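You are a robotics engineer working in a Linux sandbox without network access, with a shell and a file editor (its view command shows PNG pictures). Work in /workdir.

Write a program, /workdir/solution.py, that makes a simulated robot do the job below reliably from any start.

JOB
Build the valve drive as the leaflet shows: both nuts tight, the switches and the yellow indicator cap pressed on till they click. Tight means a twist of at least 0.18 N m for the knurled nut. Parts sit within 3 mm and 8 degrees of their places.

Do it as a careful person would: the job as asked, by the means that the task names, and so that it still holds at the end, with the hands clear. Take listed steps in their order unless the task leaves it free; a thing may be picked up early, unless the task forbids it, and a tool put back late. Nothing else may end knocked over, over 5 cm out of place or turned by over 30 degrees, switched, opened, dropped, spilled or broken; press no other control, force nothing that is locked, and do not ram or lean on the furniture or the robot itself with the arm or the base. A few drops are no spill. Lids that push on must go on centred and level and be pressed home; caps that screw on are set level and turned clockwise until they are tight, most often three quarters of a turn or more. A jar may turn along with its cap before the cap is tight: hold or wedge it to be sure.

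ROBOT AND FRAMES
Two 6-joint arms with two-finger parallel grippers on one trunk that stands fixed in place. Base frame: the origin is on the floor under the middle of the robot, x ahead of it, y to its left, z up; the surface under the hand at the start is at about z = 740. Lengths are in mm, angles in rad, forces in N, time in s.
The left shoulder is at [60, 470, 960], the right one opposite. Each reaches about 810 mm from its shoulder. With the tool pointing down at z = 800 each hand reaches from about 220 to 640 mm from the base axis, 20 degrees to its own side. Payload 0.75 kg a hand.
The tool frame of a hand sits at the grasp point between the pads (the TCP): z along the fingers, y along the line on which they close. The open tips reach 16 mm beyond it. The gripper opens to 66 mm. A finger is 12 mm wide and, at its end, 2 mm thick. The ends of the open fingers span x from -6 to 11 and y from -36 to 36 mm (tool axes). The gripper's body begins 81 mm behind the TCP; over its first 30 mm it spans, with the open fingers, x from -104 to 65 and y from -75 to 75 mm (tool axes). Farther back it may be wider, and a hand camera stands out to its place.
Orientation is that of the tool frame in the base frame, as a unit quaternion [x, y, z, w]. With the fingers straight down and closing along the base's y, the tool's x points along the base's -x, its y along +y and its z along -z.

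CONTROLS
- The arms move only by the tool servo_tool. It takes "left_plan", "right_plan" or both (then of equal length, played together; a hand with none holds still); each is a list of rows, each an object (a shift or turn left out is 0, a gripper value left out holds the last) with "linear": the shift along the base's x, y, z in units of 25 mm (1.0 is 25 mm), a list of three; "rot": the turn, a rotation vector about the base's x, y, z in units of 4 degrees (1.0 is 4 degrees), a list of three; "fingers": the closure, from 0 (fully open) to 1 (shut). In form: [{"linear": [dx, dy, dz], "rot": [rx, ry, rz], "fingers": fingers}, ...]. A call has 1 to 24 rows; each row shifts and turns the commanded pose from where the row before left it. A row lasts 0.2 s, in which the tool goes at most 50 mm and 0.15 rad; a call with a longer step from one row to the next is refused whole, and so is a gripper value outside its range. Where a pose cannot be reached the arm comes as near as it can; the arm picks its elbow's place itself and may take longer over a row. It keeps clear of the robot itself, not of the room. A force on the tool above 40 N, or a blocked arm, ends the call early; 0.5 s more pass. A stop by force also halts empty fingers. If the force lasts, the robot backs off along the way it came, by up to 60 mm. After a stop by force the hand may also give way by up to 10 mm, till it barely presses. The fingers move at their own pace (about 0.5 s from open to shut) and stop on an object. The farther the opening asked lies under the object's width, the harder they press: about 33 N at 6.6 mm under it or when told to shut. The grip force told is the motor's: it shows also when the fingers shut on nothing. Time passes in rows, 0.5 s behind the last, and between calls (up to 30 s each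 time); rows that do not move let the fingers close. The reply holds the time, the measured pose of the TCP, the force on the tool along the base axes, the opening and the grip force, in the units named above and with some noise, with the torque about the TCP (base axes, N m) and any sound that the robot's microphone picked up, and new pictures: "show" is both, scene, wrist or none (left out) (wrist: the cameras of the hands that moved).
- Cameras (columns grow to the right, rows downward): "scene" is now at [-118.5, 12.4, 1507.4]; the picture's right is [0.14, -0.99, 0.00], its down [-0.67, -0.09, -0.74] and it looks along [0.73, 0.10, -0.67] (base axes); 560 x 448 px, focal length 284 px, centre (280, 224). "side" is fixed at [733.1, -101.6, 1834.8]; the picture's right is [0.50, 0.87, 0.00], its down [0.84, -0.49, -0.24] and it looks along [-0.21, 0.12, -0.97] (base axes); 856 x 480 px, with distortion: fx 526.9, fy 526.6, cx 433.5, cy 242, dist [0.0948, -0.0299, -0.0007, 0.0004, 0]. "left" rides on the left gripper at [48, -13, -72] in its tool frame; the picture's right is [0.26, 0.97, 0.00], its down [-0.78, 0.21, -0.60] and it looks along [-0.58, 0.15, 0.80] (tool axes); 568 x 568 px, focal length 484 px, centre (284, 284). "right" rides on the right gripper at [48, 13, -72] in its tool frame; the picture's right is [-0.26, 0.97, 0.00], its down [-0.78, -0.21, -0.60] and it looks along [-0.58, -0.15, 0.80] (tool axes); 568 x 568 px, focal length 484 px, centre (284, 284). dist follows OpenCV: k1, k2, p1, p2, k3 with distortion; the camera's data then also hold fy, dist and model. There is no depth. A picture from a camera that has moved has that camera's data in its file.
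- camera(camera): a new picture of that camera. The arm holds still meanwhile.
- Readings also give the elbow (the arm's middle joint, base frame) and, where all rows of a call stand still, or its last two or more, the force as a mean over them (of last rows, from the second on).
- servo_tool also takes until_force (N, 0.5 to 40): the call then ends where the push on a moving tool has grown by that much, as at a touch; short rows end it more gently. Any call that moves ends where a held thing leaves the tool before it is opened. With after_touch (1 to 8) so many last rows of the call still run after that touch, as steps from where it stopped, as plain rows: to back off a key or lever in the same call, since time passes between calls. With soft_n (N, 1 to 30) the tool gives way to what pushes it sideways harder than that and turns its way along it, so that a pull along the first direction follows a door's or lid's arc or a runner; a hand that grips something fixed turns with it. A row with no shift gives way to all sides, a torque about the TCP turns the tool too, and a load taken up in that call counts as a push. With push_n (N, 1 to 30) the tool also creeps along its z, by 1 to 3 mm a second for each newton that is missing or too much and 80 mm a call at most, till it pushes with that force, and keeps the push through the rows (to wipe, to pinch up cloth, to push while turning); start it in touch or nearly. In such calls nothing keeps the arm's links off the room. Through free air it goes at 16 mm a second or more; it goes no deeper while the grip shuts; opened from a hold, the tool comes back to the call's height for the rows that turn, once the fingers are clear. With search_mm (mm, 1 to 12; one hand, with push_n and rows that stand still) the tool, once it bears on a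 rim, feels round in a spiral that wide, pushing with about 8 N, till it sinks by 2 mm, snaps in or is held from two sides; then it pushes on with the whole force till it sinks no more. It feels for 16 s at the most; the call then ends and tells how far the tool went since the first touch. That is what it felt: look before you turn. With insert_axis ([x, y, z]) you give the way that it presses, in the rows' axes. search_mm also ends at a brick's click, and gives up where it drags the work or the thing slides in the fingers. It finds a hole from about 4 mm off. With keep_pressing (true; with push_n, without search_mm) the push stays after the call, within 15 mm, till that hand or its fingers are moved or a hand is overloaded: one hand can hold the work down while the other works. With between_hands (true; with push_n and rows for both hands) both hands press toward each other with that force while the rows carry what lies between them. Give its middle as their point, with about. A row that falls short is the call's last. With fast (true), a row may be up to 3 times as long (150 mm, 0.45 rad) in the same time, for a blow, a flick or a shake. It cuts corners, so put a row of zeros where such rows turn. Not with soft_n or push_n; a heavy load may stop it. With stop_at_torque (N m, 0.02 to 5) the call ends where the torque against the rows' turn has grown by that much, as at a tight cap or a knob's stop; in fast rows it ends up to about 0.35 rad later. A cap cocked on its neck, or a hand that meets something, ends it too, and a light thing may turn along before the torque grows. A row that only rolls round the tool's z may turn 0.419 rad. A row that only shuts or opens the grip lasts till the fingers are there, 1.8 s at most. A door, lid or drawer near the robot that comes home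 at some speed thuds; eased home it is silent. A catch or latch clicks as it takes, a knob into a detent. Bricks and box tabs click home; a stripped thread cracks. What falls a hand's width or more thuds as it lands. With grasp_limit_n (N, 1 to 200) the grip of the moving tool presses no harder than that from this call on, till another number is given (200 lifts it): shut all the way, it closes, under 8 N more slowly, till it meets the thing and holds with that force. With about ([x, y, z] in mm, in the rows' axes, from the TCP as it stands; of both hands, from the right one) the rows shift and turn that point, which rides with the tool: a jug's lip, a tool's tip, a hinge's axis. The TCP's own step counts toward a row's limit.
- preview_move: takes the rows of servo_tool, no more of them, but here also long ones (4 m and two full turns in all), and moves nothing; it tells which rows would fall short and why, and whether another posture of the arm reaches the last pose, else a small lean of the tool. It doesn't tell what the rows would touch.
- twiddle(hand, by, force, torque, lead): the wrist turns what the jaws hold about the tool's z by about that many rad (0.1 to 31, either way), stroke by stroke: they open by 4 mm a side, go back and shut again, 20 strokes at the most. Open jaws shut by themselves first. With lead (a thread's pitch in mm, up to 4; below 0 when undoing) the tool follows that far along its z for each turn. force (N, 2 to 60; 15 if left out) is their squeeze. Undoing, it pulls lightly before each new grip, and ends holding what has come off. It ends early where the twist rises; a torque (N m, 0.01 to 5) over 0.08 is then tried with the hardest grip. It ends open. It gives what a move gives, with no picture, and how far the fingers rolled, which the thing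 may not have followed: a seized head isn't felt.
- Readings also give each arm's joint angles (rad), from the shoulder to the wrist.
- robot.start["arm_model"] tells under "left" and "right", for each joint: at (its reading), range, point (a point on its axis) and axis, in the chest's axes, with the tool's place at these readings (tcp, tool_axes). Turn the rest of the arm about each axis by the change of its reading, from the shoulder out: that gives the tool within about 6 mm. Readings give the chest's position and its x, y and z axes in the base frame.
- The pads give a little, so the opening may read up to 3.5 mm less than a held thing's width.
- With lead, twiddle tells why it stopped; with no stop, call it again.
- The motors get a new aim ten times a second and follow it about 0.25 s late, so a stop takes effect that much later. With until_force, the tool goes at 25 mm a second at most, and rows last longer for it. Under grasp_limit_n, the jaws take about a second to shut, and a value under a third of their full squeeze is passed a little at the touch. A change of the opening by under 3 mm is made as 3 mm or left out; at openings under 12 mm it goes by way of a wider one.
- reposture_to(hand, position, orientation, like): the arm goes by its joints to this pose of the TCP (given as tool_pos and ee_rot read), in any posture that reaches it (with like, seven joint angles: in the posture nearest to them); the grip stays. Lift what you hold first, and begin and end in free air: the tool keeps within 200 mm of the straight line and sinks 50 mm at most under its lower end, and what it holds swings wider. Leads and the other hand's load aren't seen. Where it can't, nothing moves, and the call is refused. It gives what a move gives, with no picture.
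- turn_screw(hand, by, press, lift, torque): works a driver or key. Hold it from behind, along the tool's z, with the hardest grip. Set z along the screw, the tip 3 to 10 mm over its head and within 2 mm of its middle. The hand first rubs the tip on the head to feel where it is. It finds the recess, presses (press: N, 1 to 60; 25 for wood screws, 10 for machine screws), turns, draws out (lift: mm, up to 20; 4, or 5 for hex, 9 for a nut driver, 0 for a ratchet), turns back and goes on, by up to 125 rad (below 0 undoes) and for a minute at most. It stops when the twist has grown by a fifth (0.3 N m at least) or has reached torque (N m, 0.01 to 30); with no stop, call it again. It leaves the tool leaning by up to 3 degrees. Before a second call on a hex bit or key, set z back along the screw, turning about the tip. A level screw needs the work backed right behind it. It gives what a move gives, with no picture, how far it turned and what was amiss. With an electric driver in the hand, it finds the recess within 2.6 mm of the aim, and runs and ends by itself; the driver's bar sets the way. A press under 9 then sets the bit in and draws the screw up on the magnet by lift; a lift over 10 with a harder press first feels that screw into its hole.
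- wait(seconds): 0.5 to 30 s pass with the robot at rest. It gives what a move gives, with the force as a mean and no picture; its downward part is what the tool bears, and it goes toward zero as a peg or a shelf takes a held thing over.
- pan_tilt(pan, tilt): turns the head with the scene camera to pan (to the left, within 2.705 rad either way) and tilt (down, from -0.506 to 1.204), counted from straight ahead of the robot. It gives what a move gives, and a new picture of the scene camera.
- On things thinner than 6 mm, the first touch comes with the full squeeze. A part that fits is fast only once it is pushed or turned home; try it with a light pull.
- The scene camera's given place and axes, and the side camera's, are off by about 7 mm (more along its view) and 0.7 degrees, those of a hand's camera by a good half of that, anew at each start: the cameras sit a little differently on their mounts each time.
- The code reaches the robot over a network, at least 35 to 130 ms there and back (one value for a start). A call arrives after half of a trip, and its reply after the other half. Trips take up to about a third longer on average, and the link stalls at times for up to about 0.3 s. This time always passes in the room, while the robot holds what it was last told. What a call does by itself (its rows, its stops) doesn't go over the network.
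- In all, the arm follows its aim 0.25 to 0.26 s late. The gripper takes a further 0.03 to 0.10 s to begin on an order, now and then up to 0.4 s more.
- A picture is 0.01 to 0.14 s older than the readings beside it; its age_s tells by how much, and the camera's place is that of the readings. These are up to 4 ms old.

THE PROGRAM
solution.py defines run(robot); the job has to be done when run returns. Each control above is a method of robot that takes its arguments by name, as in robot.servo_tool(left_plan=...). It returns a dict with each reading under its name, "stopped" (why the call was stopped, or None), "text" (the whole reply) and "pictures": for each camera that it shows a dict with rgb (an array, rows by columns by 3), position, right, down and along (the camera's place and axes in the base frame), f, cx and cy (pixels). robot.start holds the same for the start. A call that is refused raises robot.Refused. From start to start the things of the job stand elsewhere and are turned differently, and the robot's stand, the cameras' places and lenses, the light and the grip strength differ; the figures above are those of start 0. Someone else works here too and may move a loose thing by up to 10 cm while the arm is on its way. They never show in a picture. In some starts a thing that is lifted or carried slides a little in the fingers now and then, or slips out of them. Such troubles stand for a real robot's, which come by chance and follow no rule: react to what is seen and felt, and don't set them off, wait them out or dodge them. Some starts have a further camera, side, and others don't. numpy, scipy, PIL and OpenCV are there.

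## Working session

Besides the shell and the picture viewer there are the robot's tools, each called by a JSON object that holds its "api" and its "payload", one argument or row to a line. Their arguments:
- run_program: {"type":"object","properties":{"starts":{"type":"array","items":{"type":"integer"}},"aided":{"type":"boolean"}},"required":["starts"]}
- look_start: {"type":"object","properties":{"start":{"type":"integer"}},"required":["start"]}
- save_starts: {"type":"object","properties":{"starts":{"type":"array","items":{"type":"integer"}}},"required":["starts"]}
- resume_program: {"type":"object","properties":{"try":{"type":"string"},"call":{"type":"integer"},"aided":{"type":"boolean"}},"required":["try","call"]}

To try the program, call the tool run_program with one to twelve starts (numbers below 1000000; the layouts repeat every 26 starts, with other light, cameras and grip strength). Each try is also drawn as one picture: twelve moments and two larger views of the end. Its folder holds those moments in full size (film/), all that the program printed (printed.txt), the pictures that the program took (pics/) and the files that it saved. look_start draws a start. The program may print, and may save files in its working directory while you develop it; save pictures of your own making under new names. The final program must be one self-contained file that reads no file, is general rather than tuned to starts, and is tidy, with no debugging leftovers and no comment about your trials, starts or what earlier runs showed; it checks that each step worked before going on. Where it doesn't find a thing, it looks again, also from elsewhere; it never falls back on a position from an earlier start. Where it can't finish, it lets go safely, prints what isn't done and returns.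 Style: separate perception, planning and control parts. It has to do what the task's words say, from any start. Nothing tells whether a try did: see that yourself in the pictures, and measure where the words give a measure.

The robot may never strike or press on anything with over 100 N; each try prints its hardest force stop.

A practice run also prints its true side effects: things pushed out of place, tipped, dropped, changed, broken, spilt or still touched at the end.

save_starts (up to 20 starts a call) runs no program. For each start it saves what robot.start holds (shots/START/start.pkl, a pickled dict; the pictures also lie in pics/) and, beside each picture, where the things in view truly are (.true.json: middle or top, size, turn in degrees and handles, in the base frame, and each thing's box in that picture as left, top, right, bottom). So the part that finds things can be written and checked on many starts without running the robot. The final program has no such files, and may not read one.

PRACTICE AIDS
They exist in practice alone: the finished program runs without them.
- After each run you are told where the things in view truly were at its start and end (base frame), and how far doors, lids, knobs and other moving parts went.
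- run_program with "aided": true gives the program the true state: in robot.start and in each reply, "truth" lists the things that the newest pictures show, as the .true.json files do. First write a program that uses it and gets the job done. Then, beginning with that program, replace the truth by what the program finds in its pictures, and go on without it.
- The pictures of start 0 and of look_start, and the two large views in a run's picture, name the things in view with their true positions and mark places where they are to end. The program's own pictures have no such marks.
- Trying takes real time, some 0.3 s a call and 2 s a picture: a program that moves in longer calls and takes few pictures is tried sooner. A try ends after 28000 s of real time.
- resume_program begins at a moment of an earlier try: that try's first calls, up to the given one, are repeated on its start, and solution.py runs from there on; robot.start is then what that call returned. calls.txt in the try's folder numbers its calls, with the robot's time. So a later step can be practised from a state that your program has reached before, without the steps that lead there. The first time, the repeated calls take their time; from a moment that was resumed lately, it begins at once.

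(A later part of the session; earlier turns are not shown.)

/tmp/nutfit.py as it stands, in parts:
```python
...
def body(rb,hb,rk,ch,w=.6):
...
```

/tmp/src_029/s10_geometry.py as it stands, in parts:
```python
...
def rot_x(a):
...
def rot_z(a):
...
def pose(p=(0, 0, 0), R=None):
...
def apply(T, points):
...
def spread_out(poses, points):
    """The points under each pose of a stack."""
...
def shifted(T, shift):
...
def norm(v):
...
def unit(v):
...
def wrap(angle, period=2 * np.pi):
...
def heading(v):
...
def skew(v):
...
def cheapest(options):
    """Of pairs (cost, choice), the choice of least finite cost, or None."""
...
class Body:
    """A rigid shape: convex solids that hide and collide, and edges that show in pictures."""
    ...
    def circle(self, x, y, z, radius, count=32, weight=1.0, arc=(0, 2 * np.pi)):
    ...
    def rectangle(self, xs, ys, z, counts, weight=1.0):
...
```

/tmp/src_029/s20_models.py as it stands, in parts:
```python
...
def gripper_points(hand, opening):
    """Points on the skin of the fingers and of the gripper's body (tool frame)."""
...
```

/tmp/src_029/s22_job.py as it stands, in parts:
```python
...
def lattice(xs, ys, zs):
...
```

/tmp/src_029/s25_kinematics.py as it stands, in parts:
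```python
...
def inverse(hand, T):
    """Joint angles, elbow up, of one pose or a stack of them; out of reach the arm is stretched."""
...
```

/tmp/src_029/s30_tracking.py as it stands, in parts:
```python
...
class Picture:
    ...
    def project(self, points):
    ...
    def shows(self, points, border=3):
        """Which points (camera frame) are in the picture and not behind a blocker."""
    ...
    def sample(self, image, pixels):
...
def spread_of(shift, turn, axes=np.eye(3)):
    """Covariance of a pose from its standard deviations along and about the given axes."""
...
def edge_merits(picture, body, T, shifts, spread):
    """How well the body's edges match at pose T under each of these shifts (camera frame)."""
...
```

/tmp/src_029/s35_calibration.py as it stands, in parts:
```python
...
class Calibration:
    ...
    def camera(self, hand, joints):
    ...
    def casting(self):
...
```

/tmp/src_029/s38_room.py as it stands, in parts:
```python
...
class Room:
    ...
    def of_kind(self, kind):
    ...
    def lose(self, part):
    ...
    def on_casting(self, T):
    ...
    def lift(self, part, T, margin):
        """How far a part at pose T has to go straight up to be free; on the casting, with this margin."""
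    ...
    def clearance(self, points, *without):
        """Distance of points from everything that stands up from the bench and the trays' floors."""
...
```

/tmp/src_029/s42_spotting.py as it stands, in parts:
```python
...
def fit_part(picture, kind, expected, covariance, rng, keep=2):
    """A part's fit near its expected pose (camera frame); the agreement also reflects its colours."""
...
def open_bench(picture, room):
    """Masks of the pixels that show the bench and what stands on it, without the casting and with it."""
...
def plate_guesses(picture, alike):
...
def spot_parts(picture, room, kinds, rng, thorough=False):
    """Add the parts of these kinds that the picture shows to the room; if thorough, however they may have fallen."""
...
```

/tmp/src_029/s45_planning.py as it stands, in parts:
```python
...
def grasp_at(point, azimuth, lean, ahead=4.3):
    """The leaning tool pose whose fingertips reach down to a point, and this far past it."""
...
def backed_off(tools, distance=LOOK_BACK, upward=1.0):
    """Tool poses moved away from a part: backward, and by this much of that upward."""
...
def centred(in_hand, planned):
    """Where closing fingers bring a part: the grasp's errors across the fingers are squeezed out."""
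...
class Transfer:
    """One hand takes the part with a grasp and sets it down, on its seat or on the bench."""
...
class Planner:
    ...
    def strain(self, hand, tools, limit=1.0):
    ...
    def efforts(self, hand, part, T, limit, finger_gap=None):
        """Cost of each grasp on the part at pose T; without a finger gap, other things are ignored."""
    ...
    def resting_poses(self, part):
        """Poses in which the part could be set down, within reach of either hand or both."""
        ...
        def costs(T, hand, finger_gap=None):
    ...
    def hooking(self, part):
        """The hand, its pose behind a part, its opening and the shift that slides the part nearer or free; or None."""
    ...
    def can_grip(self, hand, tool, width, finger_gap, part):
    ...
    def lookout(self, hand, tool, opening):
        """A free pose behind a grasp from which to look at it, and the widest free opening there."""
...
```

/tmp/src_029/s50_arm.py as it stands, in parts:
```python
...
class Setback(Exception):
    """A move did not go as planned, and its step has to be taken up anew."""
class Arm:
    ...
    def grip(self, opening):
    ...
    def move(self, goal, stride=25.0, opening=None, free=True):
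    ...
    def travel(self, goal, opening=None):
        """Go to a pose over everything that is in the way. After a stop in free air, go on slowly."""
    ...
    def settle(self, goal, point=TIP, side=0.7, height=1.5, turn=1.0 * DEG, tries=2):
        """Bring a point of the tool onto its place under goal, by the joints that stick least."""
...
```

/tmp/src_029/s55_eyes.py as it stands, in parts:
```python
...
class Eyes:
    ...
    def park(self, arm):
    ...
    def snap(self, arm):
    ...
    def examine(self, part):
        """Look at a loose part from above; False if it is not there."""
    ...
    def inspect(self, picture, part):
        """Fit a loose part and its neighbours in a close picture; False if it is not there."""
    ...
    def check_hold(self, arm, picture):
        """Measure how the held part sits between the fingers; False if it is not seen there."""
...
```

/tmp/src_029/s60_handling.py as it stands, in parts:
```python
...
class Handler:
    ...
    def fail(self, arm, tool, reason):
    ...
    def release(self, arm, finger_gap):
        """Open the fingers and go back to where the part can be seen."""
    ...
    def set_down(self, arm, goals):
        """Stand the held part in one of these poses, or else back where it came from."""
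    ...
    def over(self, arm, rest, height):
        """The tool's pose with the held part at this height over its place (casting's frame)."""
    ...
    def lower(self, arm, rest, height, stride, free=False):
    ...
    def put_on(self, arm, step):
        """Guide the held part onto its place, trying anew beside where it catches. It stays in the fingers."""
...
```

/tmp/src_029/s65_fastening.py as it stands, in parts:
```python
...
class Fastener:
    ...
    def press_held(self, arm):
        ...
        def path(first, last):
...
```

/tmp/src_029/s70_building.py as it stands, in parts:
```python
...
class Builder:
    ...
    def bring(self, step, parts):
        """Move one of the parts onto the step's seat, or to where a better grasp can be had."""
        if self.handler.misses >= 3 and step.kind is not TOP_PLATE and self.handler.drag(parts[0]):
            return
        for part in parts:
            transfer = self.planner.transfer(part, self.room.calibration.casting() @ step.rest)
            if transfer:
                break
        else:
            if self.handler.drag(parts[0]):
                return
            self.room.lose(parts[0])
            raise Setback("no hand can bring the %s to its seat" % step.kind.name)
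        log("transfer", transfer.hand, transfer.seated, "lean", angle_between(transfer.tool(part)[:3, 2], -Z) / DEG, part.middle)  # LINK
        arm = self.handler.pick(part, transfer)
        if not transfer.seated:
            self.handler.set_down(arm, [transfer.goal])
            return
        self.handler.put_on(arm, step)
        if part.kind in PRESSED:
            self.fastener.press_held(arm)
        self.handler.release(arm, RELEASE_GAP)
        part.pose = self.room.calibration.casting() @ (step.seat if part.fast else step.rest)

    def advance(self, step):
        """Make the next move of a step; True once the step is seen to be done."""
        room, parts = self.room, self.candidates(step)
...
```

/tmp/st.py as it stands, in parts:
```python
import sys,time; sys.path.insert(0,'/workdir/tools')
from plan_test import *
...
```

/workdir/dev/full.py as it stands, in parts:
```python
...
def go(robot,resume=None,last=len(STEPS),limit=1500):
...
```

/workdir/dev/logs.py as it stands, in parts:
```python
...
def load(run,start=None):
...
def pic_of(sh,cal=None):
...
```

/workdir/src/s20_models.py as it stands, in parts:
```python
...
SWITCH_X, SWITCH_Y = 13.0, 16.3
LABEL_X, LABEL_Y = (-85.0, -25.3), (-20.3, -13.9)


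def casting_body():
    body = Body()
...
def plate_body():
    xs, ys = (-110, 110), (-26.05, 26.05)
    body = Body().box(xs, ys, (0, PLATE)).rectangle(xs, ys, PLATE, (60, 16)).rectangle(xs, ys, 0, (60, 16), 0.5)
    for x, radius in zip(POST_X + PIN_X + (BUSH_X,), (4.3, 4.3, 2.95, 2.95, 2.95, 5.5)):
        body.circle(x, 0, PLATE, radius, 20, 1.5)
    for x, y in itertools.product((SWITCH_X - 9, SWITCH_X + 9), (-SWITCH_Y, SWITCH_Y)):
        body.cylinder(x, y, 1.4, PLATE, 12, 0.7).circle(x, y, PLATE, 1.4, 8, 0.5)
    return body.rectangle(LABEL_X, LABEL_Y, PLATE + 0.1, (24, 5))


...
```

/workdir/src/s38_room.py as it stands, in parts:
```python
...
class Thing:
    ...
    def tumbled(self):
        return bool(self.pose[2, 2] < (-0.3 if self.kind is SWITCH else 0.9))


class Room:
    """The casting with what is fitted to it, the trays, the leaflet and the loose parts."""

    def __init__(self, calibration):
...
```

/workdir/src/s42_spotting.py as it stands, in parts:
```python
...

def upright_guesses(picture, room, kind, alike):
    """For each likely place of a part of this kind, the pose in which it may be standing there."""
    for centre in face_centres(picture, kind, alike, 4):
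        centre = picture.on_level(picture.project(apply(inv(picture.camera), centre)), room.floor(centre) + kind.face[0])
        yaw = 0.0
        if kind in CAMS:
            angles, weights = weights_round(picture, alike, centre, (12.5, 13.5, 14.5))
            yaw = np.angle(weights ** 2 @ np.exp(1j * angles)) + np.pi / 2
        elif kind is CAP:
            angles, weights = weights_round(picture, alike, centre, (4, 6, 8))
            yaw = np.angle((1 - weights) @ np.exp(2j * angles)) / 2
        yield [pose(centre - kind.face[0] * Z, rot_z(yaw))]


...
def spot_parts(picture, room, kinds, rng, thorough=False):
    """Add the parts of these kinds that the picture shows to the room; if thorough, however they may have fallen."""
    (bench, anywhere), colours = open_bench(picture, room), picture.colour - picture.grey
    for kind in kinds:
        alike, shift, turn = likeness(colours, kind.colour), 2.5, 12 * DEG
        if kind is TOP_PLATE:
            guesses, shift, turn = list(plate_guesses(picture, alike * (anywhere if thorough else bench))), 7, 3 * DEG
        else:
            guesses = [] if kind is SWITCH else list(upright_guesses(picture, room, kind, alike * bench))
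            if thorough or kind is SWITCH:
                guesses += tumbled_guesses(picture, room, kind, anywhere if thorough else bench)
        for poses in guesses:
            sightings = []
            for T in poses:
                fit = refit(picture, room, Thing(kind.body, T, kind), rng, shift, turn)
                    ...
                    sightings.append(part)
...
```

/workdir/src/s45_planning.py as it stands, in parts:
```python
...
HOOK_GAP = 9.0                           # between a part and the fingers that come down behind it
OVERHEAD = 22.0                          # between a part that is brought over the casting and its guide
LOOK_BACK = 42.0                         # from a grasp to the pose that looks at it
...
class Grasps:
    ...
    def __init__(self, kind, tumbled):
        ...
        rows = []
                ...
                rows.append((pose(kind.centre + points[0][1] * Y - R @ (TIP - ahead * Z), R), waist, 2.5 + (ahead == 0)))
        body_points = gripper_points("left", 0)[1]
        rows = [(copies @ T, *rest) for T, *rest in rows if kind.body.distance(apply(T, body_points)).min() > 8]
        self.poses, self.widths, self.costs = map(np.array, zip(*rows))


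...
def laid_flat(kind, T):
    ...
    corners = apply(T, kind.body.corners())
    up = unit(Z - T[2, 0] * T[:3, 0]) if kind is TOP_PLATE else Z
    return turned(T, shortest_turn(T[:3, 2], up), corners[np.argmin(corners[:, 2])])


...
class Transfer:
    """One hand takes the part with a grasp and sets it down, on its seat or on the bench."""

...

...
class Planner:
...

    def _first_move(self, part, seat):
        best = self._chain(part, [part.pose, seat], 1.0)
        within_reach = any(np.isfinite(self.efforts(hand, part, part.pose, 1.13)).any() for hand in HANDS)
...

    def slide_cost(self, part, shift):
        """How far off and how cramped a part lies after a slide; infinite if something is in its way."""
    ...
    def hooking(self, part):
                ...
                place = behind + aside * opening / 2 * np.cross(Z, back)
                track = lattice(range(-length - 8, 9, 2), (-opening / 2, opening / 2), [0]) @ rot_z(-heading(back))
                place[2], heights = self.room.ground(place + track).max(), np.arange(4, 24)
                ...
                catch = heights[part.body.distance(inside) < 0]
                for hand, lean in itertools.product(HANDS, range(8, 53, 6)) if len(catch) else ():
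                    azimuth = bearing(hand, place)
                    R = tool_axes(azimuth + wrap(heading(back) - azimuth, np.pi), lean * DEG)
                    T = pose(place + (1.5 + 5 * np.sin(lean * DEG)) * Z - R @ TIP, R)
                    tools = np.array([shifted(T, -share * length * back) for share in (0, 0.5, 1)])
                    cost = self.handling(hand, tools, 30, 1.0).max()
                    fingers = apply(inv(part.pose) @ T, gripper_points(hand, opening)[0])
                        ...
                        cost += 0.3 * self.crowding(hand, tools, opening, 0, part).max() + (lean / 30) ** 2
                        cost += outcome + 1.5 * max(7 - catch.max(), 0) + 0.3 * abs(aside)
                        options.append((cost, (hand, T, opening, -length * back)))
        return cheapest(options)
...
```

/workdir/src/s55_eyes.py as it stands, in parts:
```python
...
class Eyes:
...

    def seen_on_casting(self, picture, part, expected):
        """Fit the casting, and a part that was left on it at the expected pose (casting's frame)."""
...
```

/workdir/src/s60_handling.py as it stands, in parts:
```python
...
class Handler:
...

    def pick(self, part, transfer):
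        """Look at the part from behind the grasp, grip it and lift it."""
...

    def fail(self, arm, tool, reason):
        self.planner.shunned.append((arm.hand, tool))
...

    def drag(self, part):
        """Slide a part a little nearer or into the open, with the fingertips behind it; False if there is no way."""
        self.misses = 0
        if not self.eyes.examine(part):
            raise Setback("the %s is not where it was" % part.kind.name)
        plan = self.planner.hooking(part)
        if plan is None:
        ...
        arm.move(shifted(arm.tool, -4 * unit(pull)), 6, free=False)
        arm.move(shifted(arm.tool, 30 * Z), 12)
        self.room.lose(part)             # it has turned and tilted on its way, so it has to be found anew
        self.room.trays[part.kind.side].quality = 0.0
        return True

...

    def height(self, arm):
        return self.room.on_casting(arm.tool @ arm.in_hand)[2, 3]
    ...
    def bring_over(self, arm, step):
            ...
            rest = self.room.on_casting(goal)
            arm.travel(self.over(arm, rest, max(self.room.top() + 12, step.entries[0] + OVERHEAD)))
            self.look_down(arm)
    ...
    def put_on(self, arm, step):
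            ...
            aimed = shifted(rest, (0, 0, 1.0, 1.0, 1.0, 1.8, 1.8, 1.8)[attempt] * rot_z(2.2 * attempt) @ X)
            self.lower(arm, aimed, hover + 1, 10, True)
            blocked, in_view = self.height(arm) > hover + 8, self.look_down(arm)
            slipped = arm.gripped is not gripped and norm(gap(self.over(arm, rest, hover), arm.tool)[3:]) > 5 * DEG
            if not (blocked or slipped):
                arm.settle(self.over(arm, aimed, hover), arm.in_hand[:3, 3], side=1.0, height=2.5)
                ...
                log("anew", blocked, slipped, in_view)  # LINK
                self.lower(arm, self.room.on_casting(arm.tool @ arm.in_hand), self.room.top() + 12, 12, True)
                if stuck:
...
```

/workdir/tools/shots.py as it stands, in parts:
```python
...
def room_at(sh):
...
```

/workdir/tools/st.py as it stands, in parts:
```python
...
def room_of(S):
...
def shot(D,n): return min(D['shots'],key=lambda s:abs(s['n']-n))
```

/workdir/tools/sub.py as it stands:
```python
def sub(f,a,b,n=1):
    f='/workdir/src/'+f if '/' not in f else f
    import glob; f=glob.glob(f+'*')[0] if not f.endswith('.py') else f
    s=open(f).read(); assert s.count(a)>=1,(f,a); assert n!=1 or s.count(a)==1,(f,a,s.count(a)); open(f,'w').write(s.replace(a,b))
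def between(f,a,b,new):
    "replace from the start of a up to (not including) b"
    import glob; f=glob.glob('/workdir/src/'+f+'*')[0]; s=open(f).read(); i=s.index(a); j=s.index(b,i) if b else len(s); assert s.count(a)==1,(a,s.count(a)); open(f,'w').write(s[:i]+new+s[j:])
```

```bash
cd /workdir; cat > /tmp/e1.py <<'E'
import sys; sys.path.insert(0,'/workdir/tools')
from sub import *
sub('s20','''LABEL_X, LABEL_Y = (-85.0, -25.3), (-20.3, -13.9)
''','''LABEL_X, LABEL_Y = (-85.0, -25.3), (-20.3, -13.9)
PLATE_HOLES = (POST_X[0], *PIN_X, BUSH_X, POST_X[1])
FLIP = pose(PLATE * Z, rot_x(np.pi))     # the plate in the same place, the other way up
''')
sub('s20','''    for x, radius in zip(POST_X + PIN_X + (BUSH_X,), (4.3, 4.3, 2.95, 2.95, 2.95, 5.5)):
        body.circle(x, 0, PLATE, radius, 20, 1.5)
''','''    body.underside = Body().rectangle(xs, ys, 0, (60, 16), 0.5)
    for x, radius in zip(PLATE_HOLES, (4.3, 2.95, 2.95, 2.95, 5.5, 4.3)):
        body.circle(x, 0, PLATE, radius, 20, 1.5)
        body.underside.circle(x, 0, 0, radius, 20, 1.5)
''')
sub('s38','''        return bool(self.pose[2, 2] < (-0.3 if self.kind is SWITCH else 0.9))
''','''        return bool(self.pose[2, 2] < (-0.3 if self.kind is SWITCH else 0.9))

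    @property
    def face_down(self):
        return self.kind is TOP_PLATE and self.pose[2, 2] < 0
''')
sub('s42','''def upright_guesses(''','''def dark_spots(picture, mask):
    """Pixels at the middles of small round patches that are darker than all around them."""
    pits = cv2.morphologyEx(picture.colour[..., 0], cv2.MORPH_BLACKHAT, cv2.getStructuringElement(cv2.MORPH_ELLIPSE, (35, 35)))
    spots = []
    for depth in (0.14, 0.3):
        _, _, stats, centres = cv2.connectedComponentsWithStats((pits * mask > depth).astype(np.uint8))
        for (_, _, width, height, area), centre in zip(stats[1:], centres[1:]):
            compact = 4 <= min(width, height) and max(width, height) < min(36, 2.2 * min(width, height))
            if compact and area > 0.45 * width * height and all(norm(centre - spot) > 6 for spot in spots):
                spots.append(centre)
    return np.reshape(spots[:60], (-1, 2))


def hole_rows(picture, spots):
    """Middles and directions (camera frame) of rows of spots spaced like the plate's holes, the best first."""
    fours, rows = set(), []
    for a, b in itertools.combinations(spots, 2):
        way = unit(b - a)
        in_line = np.flatnonzero(np.abs((spots - a) @ [-way[1], way[0]]) < 2.5)
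        in_line = in_line[np.argsort(spots[in_line] @ way)].tolist()
        fours.update(tuple(in_line[i:i + 4][::sense]) for i in range(len(in_line) - 3) for sense in (1, -1))
    for four, xs in itertools.product(map(list, fours), itertools.combinations(PLATE_HOLES, 4)):
        rays = picture.rays(spots[four])
        line = np.linalg.svd(np.vstack([np.hstack([skew(ray), x / 50 * skew(ray)]) for ray, x in zip(rays, xs)]))[2][-1]
        middle, way = line.reshape(2, 3) * [[50], [1]] * np.sign(line[2]) / norm(line[3:])
        misses = np.linalg.norm(picture.project(middle + np.outer(PLATE_HOLES, way))[:, None] - spots, axis=-1).min(1)
        height, slope = apply(picture.camera, middle)[2] - BENCH_Z, abs(picture.camera[2, :3] @ way)
        if np.sort(misses)[3] < 1.5 and 110 * slope - 15 < height < 140 and slope < 0.7:
            rows.append((np.minimum(misses, 4).sum() + 4 * slope, middle, way))
    return [row[1:] for row in sorted(rows, key=lambda row: row[0])]


def fallen_plate_guesses(picture, alike, mask):
    """For each row of holes, the likeliest poses of a plate that lies or leans there, either way up."""
    strips, tried = [TOP_PLATE.marks[0][1][0] * [1, side, 1] for side in (1, -1)], []
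    for middle, way in hole_rows(picture, dark_spots(picture, mask)):
        if len(tried) == 3 or any(norm(middle - other) < 20 for other in tried):
            continue
        tried.append(middle)
        across = unit(np.cross(picture.camera[2, :3], way))
        level = pose(middle, np.c_[way, across, np.cross(way, across)])
        rolled = [level @ pose(R=rot_x(roll * DEG)) @ pose(-PLATE * Z) for roll in range(-72, 73, 8)]
        rolled = sorted((T for T in rolled if T[:3, 2] @ unit(middle) < -0.3),
                        key=lambda T: -edge_merits(picture, TOP_PLATE.body, T @ FLIP, np.zeros((1, 3)), 2)[0])
        poses = []
        for T in rolled[:3]:
            points = [apply(T, strip) for strip in strips]
            teal = [picture.sample(alike, picture.project(strip)[None]).mean() for strip in points]
            if min(picture.shows(strip).mean() for strip in points) > 0.5 and (teal[0] > 0.2 or max(teal) < 0.03):
                poses.append(picture.camera @ (T if teal[0] > 0.2 else T @ FLIP))
        if poses:
            yield poses


def upright_guesses(''')
sub('s42','''            guesses, shift, turn = list(plate_guesses(picture, alike * (anywhere if thorough else bench))), 7, 3 * DEG
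''','''            guesses, shift, turn = list(plate_guesses(picture, alike * (anywhere if thorough else bench))), 7, 3 * DEG
            if thorough:
                guesses += fallen_plate_guesses(picture, alike, anywhere)
''')
# planning
sub('s45','''        body_points = gripper_points("left", 0)[1]
''','''        if tumbled and kind is TOP_PLATE:
            rows += [(FLIP @ T, *rest) for T, *rest in rows]
        body_points = gripper_points("left", 0)[1]
''')
sub('s45','''    up = unit(Z - T[2, 0] * T[:3, 0]) if kind is TOP_PLATE else Z
''','''    up = np.sign(T[2, 2]) * unit(Z - T[2, 0] * T[:3, 0]) if kind is TOP_PLATE else Z
''')
sub('s45','''    def _first_move(self, part, seat):
        best''','''    def _easiest(self, hand, part, poses, limit):
        """Cost, width and pose of the grasp that suits the part best at all of these poses."""
        grasps = grasps_of(part.kind, part.tumbled)
        cost = sum(self.efforts(hand, part, T, limit, PICK_GAP) for T in poses) + grasps.costs[:, None]
        index = np.unravel_index(np.argmin(cost), cost.shape)
        return cost[index], grasps.widths[index[0]], grasps.poses[index]

    def _first_move(self, part, seat):
        if part.face_down:
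            options = [(hand, *self._easiest(hand, part, [part.pose], 1.13)) for hand in HANDS]
            return cheapest([(cost, Transfer(hand, width, grasp, None, False)) for hand, cost, width, grasp in options])
        best''')
sub('s45','''    def slide_cost(''','''    def meeting(self, giver, taker, plate, in_hand):
        """The pose in the air in which one hand passes the face-down plate to the other, and that one's grasp; or None."""
        taken = apply(inv(in_hand), TIP)[0]
        grasps = np.array([grasp_at((x, 0, -2.5), azimuth, lean * DEG) for x in (taken - 28, taken + 28) if abs(x) < 35
                           for azimuth in (0, np.pi) for lean in (0, 12, 24)])
        axes = [rot_z(yaw * DEG) @ rot_x(-SIDE[giver] * tilt * DEG) @ rot_z(spin * DEG)
                for yaw, tilt, spin in lattice(range(-40, 41, 20), (70, 90, 110), range(0, 360, 20))]
        poses = np.array([pose(place, R) for place in lattice((340, 390, 440), (-70, 0, 70), (960, 1020)) for R in axes])
        tools = poses[:, None] @ grasps
        cost = (self.strain(giver, poses @ inv(in_hand))[:, None] + self.strain(taker, tools)
                + self.strain(taker, backed_off(tools, 2 * LOOK_BACK, 0)) + 0.3 * np.abs(tools[..., 2, 2]))
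        cost[spread_out(poses, plate.corners)[..., 0].min(-1) < BODY_FRONT + 80] = np.inf
        for index in np.argsort(cost, None)[:60]:
            i, g = np.unravel_index(index, cost.shape)
            skin = np.vstack([plate.corners, apply(inv(in_hand), OUTERMOST), apply(grasps[g], OUTERMOST)])
            if np.isfinite(cost[i, g]) and self.room.clearance(apply(poses[i], skin), plate).min() > 22:
                return poses[i], grasps[g]
        return None

    def towing(self, plate):
        """The move that takes the plate by its near end and slides it nearer lengthwise; or None."""
        options, skin = [], apply(plate.pose, plate.body.points[::3]) + TOW_LIFT / 2 * Z
        for hand, end, length in itertools.product(HANDS, (-1, 1), (70, 45)):
            shift, near_end = end * length * unit(plate.pose[:3, 0] * [1, 1, 0]), pose(65 * end * X)
            before, after = (norm((at - SHOULDER[hand])[:2]) for at in (plate.middle, plate.middle + shift))
            swept = skin + np.linspace(0.2, 1, 7)[:, None, None] * shift
            if 450 < after < before - length / 3 and self.room.clearance(swept, plate, *self.room.trays.values()).min() > 3:
                held_at = plate.pose @ near_end
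                cost, width, grasp = self._easiest(hand, plate, [held_at, shifted(held_at, shift + TOW_LIFT * Z)], 1.0)
                options.append((cost + after / 10, Transfer(hand, width, near_end @ grasp, shifted(plate.pose, shift), False)))
        return cheapest(options)

    def slide_cost(''')
sub('s45','''OVERHEAD = 22.0''','''TOW_LIFT = 10.0                          # of the end by which the plate is towed
OVERHEAD = 22.0''')
sub('s45','''                track = lattice(range(-length - 8, 9, 2),''','''                track = lattice(range(-length - 8, 13, 2),''')
sub('s45','''                for hand, lean in itertools.product(HANDS, range(8, 53, 6)) if len(catch) else ():''','''                for hand, lean, farther in itertools.product(HANDS, range(8, 53, 6), (0, 5)) if len(catch) else ():''')
sub('s45','''                    T = pose(place + (1.5 + 5 * np.sin(lean * DEG)) * Z - R @ TIP, R)
                    tools = np.array([shifted(T, -share * length * back) for share in (0, 0.5, 1)])
''','''                    T = pose(place + farther * back + (1.5 + 5 * np.sin(lean * DEG)) * Z - R @ TIP, R)
                    pull = -(length + farther) * back
                    tools = np.array([shifted(T, share * pull) for share in (0, 0.5, 1)])
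''')
sub('s45','''0.3 * abs(aside)
                        options.append((cost, (hand, T, opening, -length * back)))''','''0.3 * abs(aside) + 0.1 * farther
                        options.append((cost, (hand, T, opening, pull)))''')
# handling
between('s60','''    def pick(self, part, transfer):''','''    def fail(self''','''    def take_hold(self, part, transfer):
        """Look at the part from behind the grasp and grip it."""
        arm, width = self.eyes.use(transfer.hand), transfer.width
        opening = min(width + 2 * PICK_GAP, FULL_OPENING)
        for _ in range(3):
            planned = transfer.tool(part)
            arm.travel(*self.planner.lookout(arm.hand, planned, opening))
            if not self.eyes.inspect(self.eyes.snap(arm), part):
                self.fail(arm, planned, "the %s is not where it was" % part.kind.name)
            tool = transfer.tool(part)
            log("look", gap(tool, planned) * [1, 1, 1, 57, 57, 57], part.quality)  # LINK
            if not self.planner.can_grip(arm.hand, tool, width, PICK_GAP, part):
                raise Setback("the %s cannot be gripped as planned" % part.kind.name)
            if norm(gap(tool, planned)[:3]) < 9:
                break
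        self.misses += 1
        self.close_on(arm, part, transfer, opening)
        self.picked_at, self.misses = arm.tool, 0
        return arm

    def close_on(self, arm, part, transfer, opening, upward=1.0):
        """Put the fingers round a part that has just been seen, and shut them."""
        tool, width = transfer.tool(part), transfer.width
        arm.move(backed_off(tool, 30, upward), opening=opening)
        if not (arm.move(tool, 12) and arm.settle(tool, side=1.3, height=1.0, turn=1.5 * DEG)):
            off = apply(arm.tool, TIP) - apply(tool, TIP)
            if arm.stopped or off[2] > 2.3 or norm(off[:2]) > 2.8 + part.kind.radius / 50:
                log("at grasp", gap(arm.tool, tool) * [1, 1, 1, 57, 57, 57], arm.force, arm.stopped or "")  # LINK
                arm.move(backed_off(tool, upward=upward))
                self.fail(arm, tool, "the fingers did not get round the %s" % part.kind.name)
        in_hand = inv(arm.tool) @ part.pose
        arm.grip(0)
        log("closed", arm.opening, width, gap(arm.tool, tool) * [1, 1, 1, 57, 57, 57])  # LINK
        if not width - 4 < arm.opening < width + 0.3:
            arm.grip(opening)
            arm.move(backed_off(tool, upward=upward))
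            self.fail(arm, tool, "the fingers did not close on the %s" % part.kind.name)
        arm.held, arm.width, part.fast = part, width, False
        arm.in_hand = arm.gripped = centred(in_hand, inv(transfer.grasp))

    def pick(self, part, transfer):
        arm = self.take_hold(part, transfer)
        arm.move(shifted(arm.tool, self.room.lift(part, part.pose, HOVER) * Z), 12)
        self.eyes.check_hold(arm, self.eyes.snap(arm))
        return arm

''')
sub('s60','''    def drag(self, part):
        """Slide a part a little nearer or into the open, with the fingertips behind it; False if there is no way."""
        self.misses = 0
        if not self.eyes.examine(part):
            raise Setback("the %s is not where it was" % part.kind.name)
''','''    def turn_over(self, giver):
        """Pass the face-down plate to the other hand, which takes it from its top face and lays it down."""
        plate, taker, lay = giver.held, giver.other, self.picked_at @ giver.in_hand
        plan = self.planner.meeting(giver.hand, taker.hand, plate, giver.in_hand)
        if plan is None:
            raise Setback("the hands cannot meet to turn the top plate over")
        place, grasp = plan
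        transfer = Transfer(taker.hand, giver.width, grasp, None, False)
        giver.travel(place @ inv(giver.in_hand))
        try:
            taker.travel(backed_off(transfer.tool(plate), 2 * LOOK_BACK, 0), FULL_OPENING)
            plate.pose = giver.tool @ giver.in_hand
            self.eyes.sight_offered(taker, plate, 7.0)
            taker.move(backed_off(transfer.tool(plate), LOOK_BACK, 0))
            self.eyes.sight_offered(taker, plate, 2.5)
            self.close_on(taker, plate, transfer, FULL_OPENING, 0.0)
        except Setback:
            self.eyes.park(taker)
            raise
        giver.held, self.picked_at = None, lay @ FLIP @ inv(taker.in_hand)
        giver.grip(FULL_OPENING)
        giver.move(backed_off(giver.tool, 2 * LOOK_BACK, 0), 14)
        self.eyes.park(giver)
        self.eyes.check_hold(taker, self.eyes.snap(taker))
        self.set_down(taker, self.planner.resting_poses(plate))

    def tow(self, plate, transfer):
        arm = self.take_hold(plate, transfer)
        start, shift = arm.tool, (transfer.goal[:3, 3] - plate.pose[:3, 3]) * [1, 1, 0]
        for step in (TOW_LIFT * Z, shift + TOW_LIFT * Z, shift + 2 * Z):
            if not arm.move(shifted(start, step), 8, free=False):
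                break
        self.release(arm, PICK_GAP)

    def drag(self, part):
        """Slide a part a little nearer or into the open; False if there is no way."""
        self.misses = 0
        if not self.eyes.examine(part):
            raise Setback("the %s is not where it was" % part.kind.name)
        towing = self.planner.towing(part) if part.kind is TOP_PLATE else None
        if towing:
            log("tow", towing.hand, towing.goal[:3, 3] - part.pose[:3, 3], apply(towing.grasp, TIP))  # LINK
            self.tow(part, towing)
        elif not self.hook(part):
            return False
        self.room.lose(part)             # it has turned and tilted on its way, so it has to be found anew
        self.room.trays[part.kind.side].quality = 0.0
        return True

    def hook(self, part):
        """Draw a part along with the fingertips behind it; False if there is no way."""
''')
sub('s60','''        arm.move(shifted(arm.tool, 30 * Z), 12)
        self.room.lose(part)             # it has turned and tilted on its way, so it has to be found anew
        self.room.trays[part.kind.side].quality = 0.0
''','''        arm.move(shifted(arm.tool, 30 * Z), 12)
''')
sub('s60','''    def height(self, arm):''','''    def overhead(self, step):
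        """The height at which a part is carried over the casting."""
        return max(self.room.top() + 12, step.entries[0] + OVERHEAD)

    def height(self, arm):''')
sub('s60','''self.over(arm, rest, max(self.room.top() + 12, step.entries[0] + OVERHEAD)))''','''self.over(arm, rest, self.overhead(step)))''')
sub('s60','''self.room.on_casting(arm.tool @ arm.in_hand), self.room.top() + 12, 12, True)''','''self.room.on_casting(arm.tool @ arm.in_hand), self.overhead(step), 12, True)''')
sub('s60','''            self.lower(arm, aimed, hover + 1, 10, True)
''','''            self.lower(arm, aimed, hover + 1, 10, True)
            if self.height(arm) > hover + 8:
                self.lower(arm, aimed, hover + 1, 10)
''')
sub('s55','''    def seen_on_casting(''','''    def sight_offered(self, arm, part, shift):
        """Fit a part that the other hand holds out; its pose may be off by about this shift."""
        picture = self.snap(arm)
        fit = fit_part(picture, part.kind, inv(picture.camera) @ part.pose, spread_of(shift, 0.4 * shift * DEG), self.rng, 4)
        log("offered", fit.agreement, gap(picture.camera @ fit.pose, part.pose) * [1, 1, 1, 57, 57, 57])  # LINK
        if fit.agreement < 0.45:
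            raise Setback("the %s is not seen in the other hand" % part.kind.name)
        part.pose = picture.camera @ fit.pose

    def seen_on_casting(''')
sub('s70','''        if self.handler.misses >= 3 and step.kind is not TOP_PLATE and self.handler.drag(parts[0]):''','''        if self.handler.misses >= 3 and self.handler.drag(parts[0]):''')
sub('s70','''        arm = self.handler.pick(part, transfer)
        if not transfer.seated:
            self.handler.set_down(arm, [transfer.goal])
            return
        self.handler.put_on(arm, step)
        if part.kind in PRESSED:
            self.fastener.press_held(arm)
        self.handler.release(arm, RELEASE_GAP)
        part.pose = self.room.calibration.casting() @ (step.seat if part.fast else step.rest)
''','''        arm = self.handler.pick(part, transfer)
        if transfer.goal is None:
            self.handler.turn_over(arm)
        elif not transfer.seated:
            self.handler.set_down(arm, [transfer.goal])
        else:
            self.handler.put_on(arm, step)
            if part.kind in PRESSED:
                self.fastener.press_held(arm)
            self.handler.release(arm, RELEASE_GAP)
            part.pose = self.room.calibration.casting() @ (step.seat if part.fast else step.rest)
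''')
sub('s45','''    """One hand takes the part with a grasp and sets it down, on its seat or on the bench."""''','''    """One hand takes the part with a grasp and sets it down, on its seat or on the bench; with no goal, it passes it on."""''')
E
python3 /tmp/e1.py; cat > /tmp/t112.py <<'E'
import sys,time; sys.path.insert(0,'/workdir/tools')
from st import *
D=load(29,112); rng=np.random.default_rng(0)
S=D['marks'][221]
for sh in [s for s in D['shots'] if s['n']>221]:
    room=room_of(S); room.calibration=copy.deepcopy(sh['cal']); p=pic_of(sh); p.grey=np.median(S['greys'][sh['h']],0)
    t0=time.time(); spots=dark_spots(p,open_bench(p,room)[1]); rows=hole_rows(p,spots); t1=time.time()
    spot_parts(p,room,[TOP_PLATE],rng,True)
    print(sh['n'],len(spots),len(rows),'%.1f %.1f'%(t1-t0,time.time()-t1),[(q.middle.round(),round(heading(q.pose[:3,0])/DEG),q.pose[2,:3].round(2).tolist(),round(q.quality,2)) for q in room.of_kind(TOP_PLATE)])
E
python3 /tmp/t112.py
```

```text
224 57 6 2.0 3.5 []
226 57 10 1.3 2.1 []
228 54 20 1.6 1.9 []
230 26 1 0.2 0.3 []
232 28 0 0.2 0.3 []
234 34 5 0.3 1.7 [(array([433.,  27., 746.]), 154, [-0.03, 0.02, -1.0], np.float64(0.83))]
236 56 10 1.9 3.3 []
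238 17 2 0.1 1.0 [(array([434.,  27., 744.]), 154, [-0.04, 0.01, -1.0], np.float64(0.68))]
242 10 0 0.1 0.1 []
244 17 3 0.1 0.6 [(array([431.,  27., 747.]), 154, [-0.02, -0.01, -1.0], np.float64(0.73))]
246 7 0 0.1 0.1 []
248 13 0 0.1 0.2 []
250 34 5 0.2 1.2 [(array([431.,  29., 748.]), 154, [-0.02, -0.0, -1.0], np.float64(0.75))]
252 6 0 0.1 0.1 []
254 2 0 0.1 0.1 []
256 10 0 0.1 0.1 []
258 0 0 0.1 0.1 []
260 18 4 0.1 1.6 [(array([429.,  30., 748.]), 154, [-0.02, 0.01, -1.0], np.float64(0.7))]
264 57 12 1.6 3.3 []
266 24 0 0.3 0.4 []
270 23 3 0.2 0.7 [(array([431.,  27., 747.]), 154, [-0.02, -0.01, -1.0], np.float64(0.79))]
272 33 7 0.3 2.5 [(array([432.,  29., 747.]), 154, [-0.02, -0.01, -1.0], np.float64(0.71))]
276 24 0 0.3 0.3 []
278 1 0 0.2 0.2 []
280 12 0 0.2 0.2 []
282 0 0 0.1 0.1 []
284 0 0 0.1 0.1 []
286 12 0 0.1 0.1 []
288 57 16 1.9 3.7 []
290 46 4 1.2 1.9 []
294 15 1 0.1 0.7 [(array([432.,  27., 748.]), 154, [-0.03, -0.01, -1.0], np.float64(0.69))]
296 26 5 0.2 0.8 [(array([432.,  28., 748.]), 154, [-0.02, -0.0, -1.0], np.float64(0.77))]
300 25 0 0.3 0.5 []
302 56 11 2.6 2.7 []
306 12 0 0.1 0.1 []
310 5 0 0.1 0.1 []
314 27 2 0.2 1.0 []
318 24 6 0.2 1.9 [(array([433.,  26., 746.]), 154, [-0.03, 0.0, -1.0], np.float64(0.8))]
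322 15 0 0.1 0.1 []
324 18 0 0.1 0.1 []
326 11 2 0.2 0.1 []
328 13 1 0.1 0.6 [(array([427.,  28., 748.]), 154, [-0.02, 0.01, -1.0], np.float64(0.69))]
330 23 3 0.1 0.6 [(array([431.,  28., 748.]), 154, [-0.02, -0.0, -1.0], np.float64(0.79))]
332 16 2 0.1 0.1 []
334 8 2 0.1 0.1 []
336 16 0 0.1 0.1 []
338 5 0 0.1 0.1 []
340 19 10 0.1 1.0 [(array([429.,  29., 747.]), 154, [-0.02, 0.01, -1.0], np.float64(0.73))]
342 13 0 0.1 0.1 []
```

```bash
cd /workdir; python3 - <<'E'
import sys; sys.path.insert(0,'/workdir/tools')
from sub import *
sub('s42','''        if len(tried) == 3 or any(norm(middle - other) < 20 for other in tried):
            continue
        tried.append(middle)
''','''        if len(tried) == 3 or any(norm(middle + 50 * way - other) < 20 for other in tried):
            continue
        tried.append(middle + 50 * way)
''')
E
cat > /tmp/tfp.py <<'E'
import sys,time; sys.path.insert(0,'/workdir/tools')
from st import *
from shots import room_at
import s42_spotting as S42
S42.plate_guesses=lambda *a:[]
rng=np.random.default_rng(0); n=good=0; tt=0
for st in map(int,sys.argv[1:]):
    D=load(29,st); greys=D['final']['greys']
    for sh in D['shots']:
        if 7 in sh['fitted'] or sh['held'] or not sh['trays'] or sh['leaflet'] is None: continue
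        if not any(f in sh['stack'] for f in('scan','examine','relocate_casting')) and not (len(sh['fitted'])==7): continue
        if st==112 and sh['n']>220: continue
        room=room_at(sh); room.edge=D['final']['edge']; room.parts=[q for q in room.parts if q.kind is not TOP_PLATE]
        p=pic_of(sh); p.grey=np.median(greys[sh['h']],0); t0=time.time()
        spot_parts(p,room,[TOP_PLATE],rng,True); n+=1; tt+=time.time()-t0
        tr=[t for t in sh['truth'] if t['name']=='top plate']
        for q in room.of_kind(TOP_PLATE):
            if q.face_down or not tr or norm(q.middle-tr[0]['centre'])>17 or abs(wrap(heading(q.pose[:3,0])/DEG-tr[0]['yaw'],180))>5: print('FALSE',st,sh['n'],q.middle,q.pose[2,:3].round(2).tolist(),q.quality,tr and tr[0]['centre'])
            else: good+=1
print(n,good,tt/n)
E
(python3 /tmp/tfp.py 106 108 110 111 112 115 & python3 /tmp/tfp.py 117 118 122 123 126 129; wait)
```

```text
88 17 0.5873710811138153
98 28 0.5734576984327666
```

```bash
cd /workdir; cat > /tmp/t112b.py <<'E'
import sys,time; sys.path.insert(0,'/workdir/tools')
from st import *
D=load(29,112); rng=np.random.default_rng(0)
S=D['marks'][221]; sh=shot(D,234)
room=room_of(S); room.calibration=copy.deepcopy(sh['cal']); p=pic_of(sh); p.grey=np.median(S['greys'][sh['h']],0)
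spot_parts(p,room,[TOP_PLATE],rng,True); P=Planner(room); part=room.of_kind(TOP_PLATE)[0]
t0=time.time(); tr=P.transfer(part,room.calibration.casting()@STEPS[7].rest); print(time.time()-t0,tr.hand,apply(tr.grasp,TIP),tr.tool(part)[:3,2])
for giver,taker in (HANDS,HANDS[::-1]):
  for x,az,lean in ((0,0,0),(12,0,30),(-26,180,45),(26,0,-20),(0,180,52)):
    g=FLIP@grasp_at((x,0,-2.5),az*DEG,lean*DEG); t0=time.time()
    m=P.meeting(giver,taker,part,inv(g))
    if m is None: print('none'); continue
    place,g2=m
    print(giver,'%.1f'%(time.time()-t0),place[:3,3],place[:3,0].round(2).tolist(),place[:3,2].round(2).tolist(),apply(g2,TIP),inverse(giver,place@g).round(2).tolist(),inverse(taker,place@g2).round(2).tolist())
D=load(29,129)
for m in (183,224,239):
    room=room_of(D['marks'][m]); P=Planner(room); part=room.of_kind(TOP_PLATE)[0]; t0=time.time()
    t=P.towing(part); print(m,time.time()-t0,t and (t.hand,apply(t.grasp,TIP),t.goal[:3,3]-part.pose[:3,3],t.tool(part)[:3,2]))
    if t:
        part.pose=t.goal; t=P.transfer(part,room.calibration.casting()@STEPS[7].rest); print(t and (t.hand,apply(t.grasp,TIP),t.seated))
    else: h=P.hooking(part); print(h and h[3])
E
python3 /tmp/t112b.py
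```

```text
0.5153238773345947 left [-0.4  0.   7. ] [ 0.1 -0.  -1. ]
left 0.2 [ 440.   70. 1020.] [0.16, -0.06, 0.98] [-0.34, -0.94, 0.0] [25.7  0.  -0.5] [0.43, 0.65, 1.4, 1.61, 1.5, -1.88] [0.81, 0.47, 1.35, 1.15, 0.49, 2.02]
left 0.1 [ 440.  -70. 1020.] [-0.16, -0.06, -0.98] [0.34, -0.94, 0.0] [-10.8   0.   -0.5] [0.83, 0.52, 1.32, 1.0, 0.51, 2.15] [0.44, 0.6, 1.18, 1.17, 1.48, 1.58]
left 0.1 [ 440.  -70. 1020.] [0.17, 0.34, 0.93] [0.0, -0.94, 0.34] [-4.6  0.  -0.5] [0.73, 0.73, 1.06, 1.2, 0.94, 1.78] [0.55, 0.38, 1.38, 0.81, 1.12, 1.98]
left 0.1 [ 440.  -70. 1020.] [0.16, 0.06, 0.98] [0.34, -0.94, 0.0] [-6.2  0.  -0.5] [0.82, 0.48, 1.36, 1.33, 0.45, -1.29] [0.44, 0.6, 1.23, 1.17, 1.45, 1.53]
left 0.2 [ 440.  -70. 1020.] [-0.17, 0.34, 0.93] [0.0, -0.94, 0.34] [21.4  0.  -0.5] [0.8, 0.56, 1.21, 0.92, 0.67, 1.8] [0.6, 0.29, 1.43, 0.74, 0.97, 1.75]
right 0.2 [ 440.  -70. 1020.] [0.16, 0.06, 0.98] [-0.34, 0.94, 0.0] [25.7  0.  -0.5] [0.43, 0.65, 1.4, 1.61, 1.5, -1.88] [0.81, 0.47, 1.35, 1.15, 0.49, 2.02]
right 0.1 [ 440.   70. 1020.] [-0.16, 0.06, -0.98] [0.34, 0.94, 0.0] [-10.8   0.   -0.5] [0.83, 0.52, 1.32, 1.0, 0.51, 2.15] [0.44, 0.6, 1.18, 1.17, 1.48, 1.58]
right 0.1 [ 440.  -70. 1020.] [-0.16, 0.06, 0.98] [0.34, 0.94, 0.0] [-4.6  0.  -0.5] [0.71, 0.22, 1.7, 0.51, 0.51, 2.2] [0.68, 0.81, 0.84, 1.16, 1.17, 1.47]
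right 0.1 [ 340.   70. 1020.] [0.08, 0.37, 0.93] [0.6, 0.72, -0.34] [-6.2  0.  -0.5] [1.2, 0.39, 1.29, -0.5, 0.69, 0.45] [0.51, 0.56, 1.56, 1.46, 1.63, 0.85]
right 0.2 [ 440.   70. 1020.] [-0.05, -0.38, 0.93] [-0.32, 0.88, 0.34] [22.6  0.  -1.5] [0.72, 0.76, 0.84, 0.97, 1.11, 1.64] [0.66, 0.16, 1.74, 1.02, 0.52, 1.7]
183 0.08808588981628418 None
[-34.2 -20.7  -0. ]
224 0.12064504623413086 ('right', array([-61.9,  -0. ,   0.1]), array([-62.6,  31.3,   0. ]), array([ 0.4, -0.2, -0.9]))
('right', array([ 3.1, -0. ,  0.1]), False)
239 0.11157870292663574 ('right', array([-61.9,  -0. ,   0.1]), array([-62.6,  31.3,   0. ]), array([ 0.4, -0.2, -0.9]))
('right', array([-8.9, -0. ,  0.1]), False)
```

```bash
cd /workdir; cat > solution.py <<'E'
import sys; sys.path.insert(0,'/workdir/dev')
from full import *
def run(robot): go(robot,resume=('029_start112',221),last=8,limit=600)
E
grep -n '^22[0-3]' runs/029_start112/calls.txt | cut -c1-150
```

```text
220:220 312.1 s camera
221:221 316.0 s servo_tool
222:222 316.8 s reposture_to
223:223 318.6 s servo_tool
```

{"api": "resume_program", "payload": {
  "try": "029_start112",
  "call": 221,
  "aided": true
}}

```text
start 112: the program ran to its end; ended at 423 s after 65 calls; force stops 0; side effects: none; picture: runs/030_start112/film.png
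truly, at the start (base frame, mm): valve drive casting middle [507.0, 130.0, 788.0], turned 165.0 degrees; drive motor middle [519.0, 448.0, 759.0], turned 150.0 degrees; small gear middle [542.0, 558.0, 747.0], turned -144.0 degrees; medium gear middle [459.0, 496.0, 752.0], turned -115.0 degrees; large gear middle [457.0, 404.0, 752.0], turned -32.0 degrees; output wheel middle [520.0, 297.0, 779.0], turned -9.0 degrees; top plate middle [631.0, -126.0, 756.0], turned 4.0 degrees; spacer sleeve middle [633.0, 493.0, 766.0], turned 145.0 degrees; switch cam middle [517.0, -172.0, 749.0], turned 23.0 degrees; spacer sleeve middle [570.0, 400.0, 771.0], turned -19.0 degrees; switch cam middle [449.0, -193.0, 749.0], turned -101.0 degrees; knurled nut middle [476.0, -42.0, 753.0], turned -102.0 degrees; limit switch middle [469.0, -295.0, 746.0], turned -150.0 degrees; knurled nut middle [576.0, -198.0, 752.0], turned 62.0 degrees; limit switch middle [398.0, -270.0, 746.0], turned 70.0 degrees; indicator cap middle [576.0, -50.0, 752.0], turned 132.0 degrees
truly, at the end (base frame, mm): valve drive casting middle [507.0, 130.0, 788.0], turned 165.0 degrees; drive motor middle [559.0, 116.0, 778.0], turned 95.0 degrees; small gear middle [540.0, 121.0, 793.0], turned -163.0 degrees; medium gear middle [516.0, 127.0, 800.0], turned -154.0 degrees; large gear middle [490.0, 134.0, 807.0], turned 15.0 degrees; output wheel middle [461.0, 142.0, 817.0], turned -143.0 degrees; top plate middle [506.0, 130.0, 823.0], turned 165.0 degrees; spacer sleeve middle [414.0, 154.0, 790.0], turned 101.0 degrees; switch cam middle [517.0, -172.0, 749.0], turned 23.0 degrees; spacer sleeve middle [600.0, 105.0, 790.0], turned -74.0 degrees; switch cam middle [449.0, -193.0, 749.0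], turned -101.0 degrees; knurled nut middle [476.0, -42.0, 753.0], turned -102.0 degrees; limit switch middle [469.0, -295.0, 746.0], turned -150.0 degrees; knurled nut middle [576.0, -198.0, 752.0], turned 62.0 degrees; limit switch middle [398.0, -270.0, 746.0], turned 70.0 degrees; indicator cap middle [576.0, -50.0, 752.0], turned 132.0 degrees
fitted 8 setbacks 0 423s cpu 20 MB 215
```

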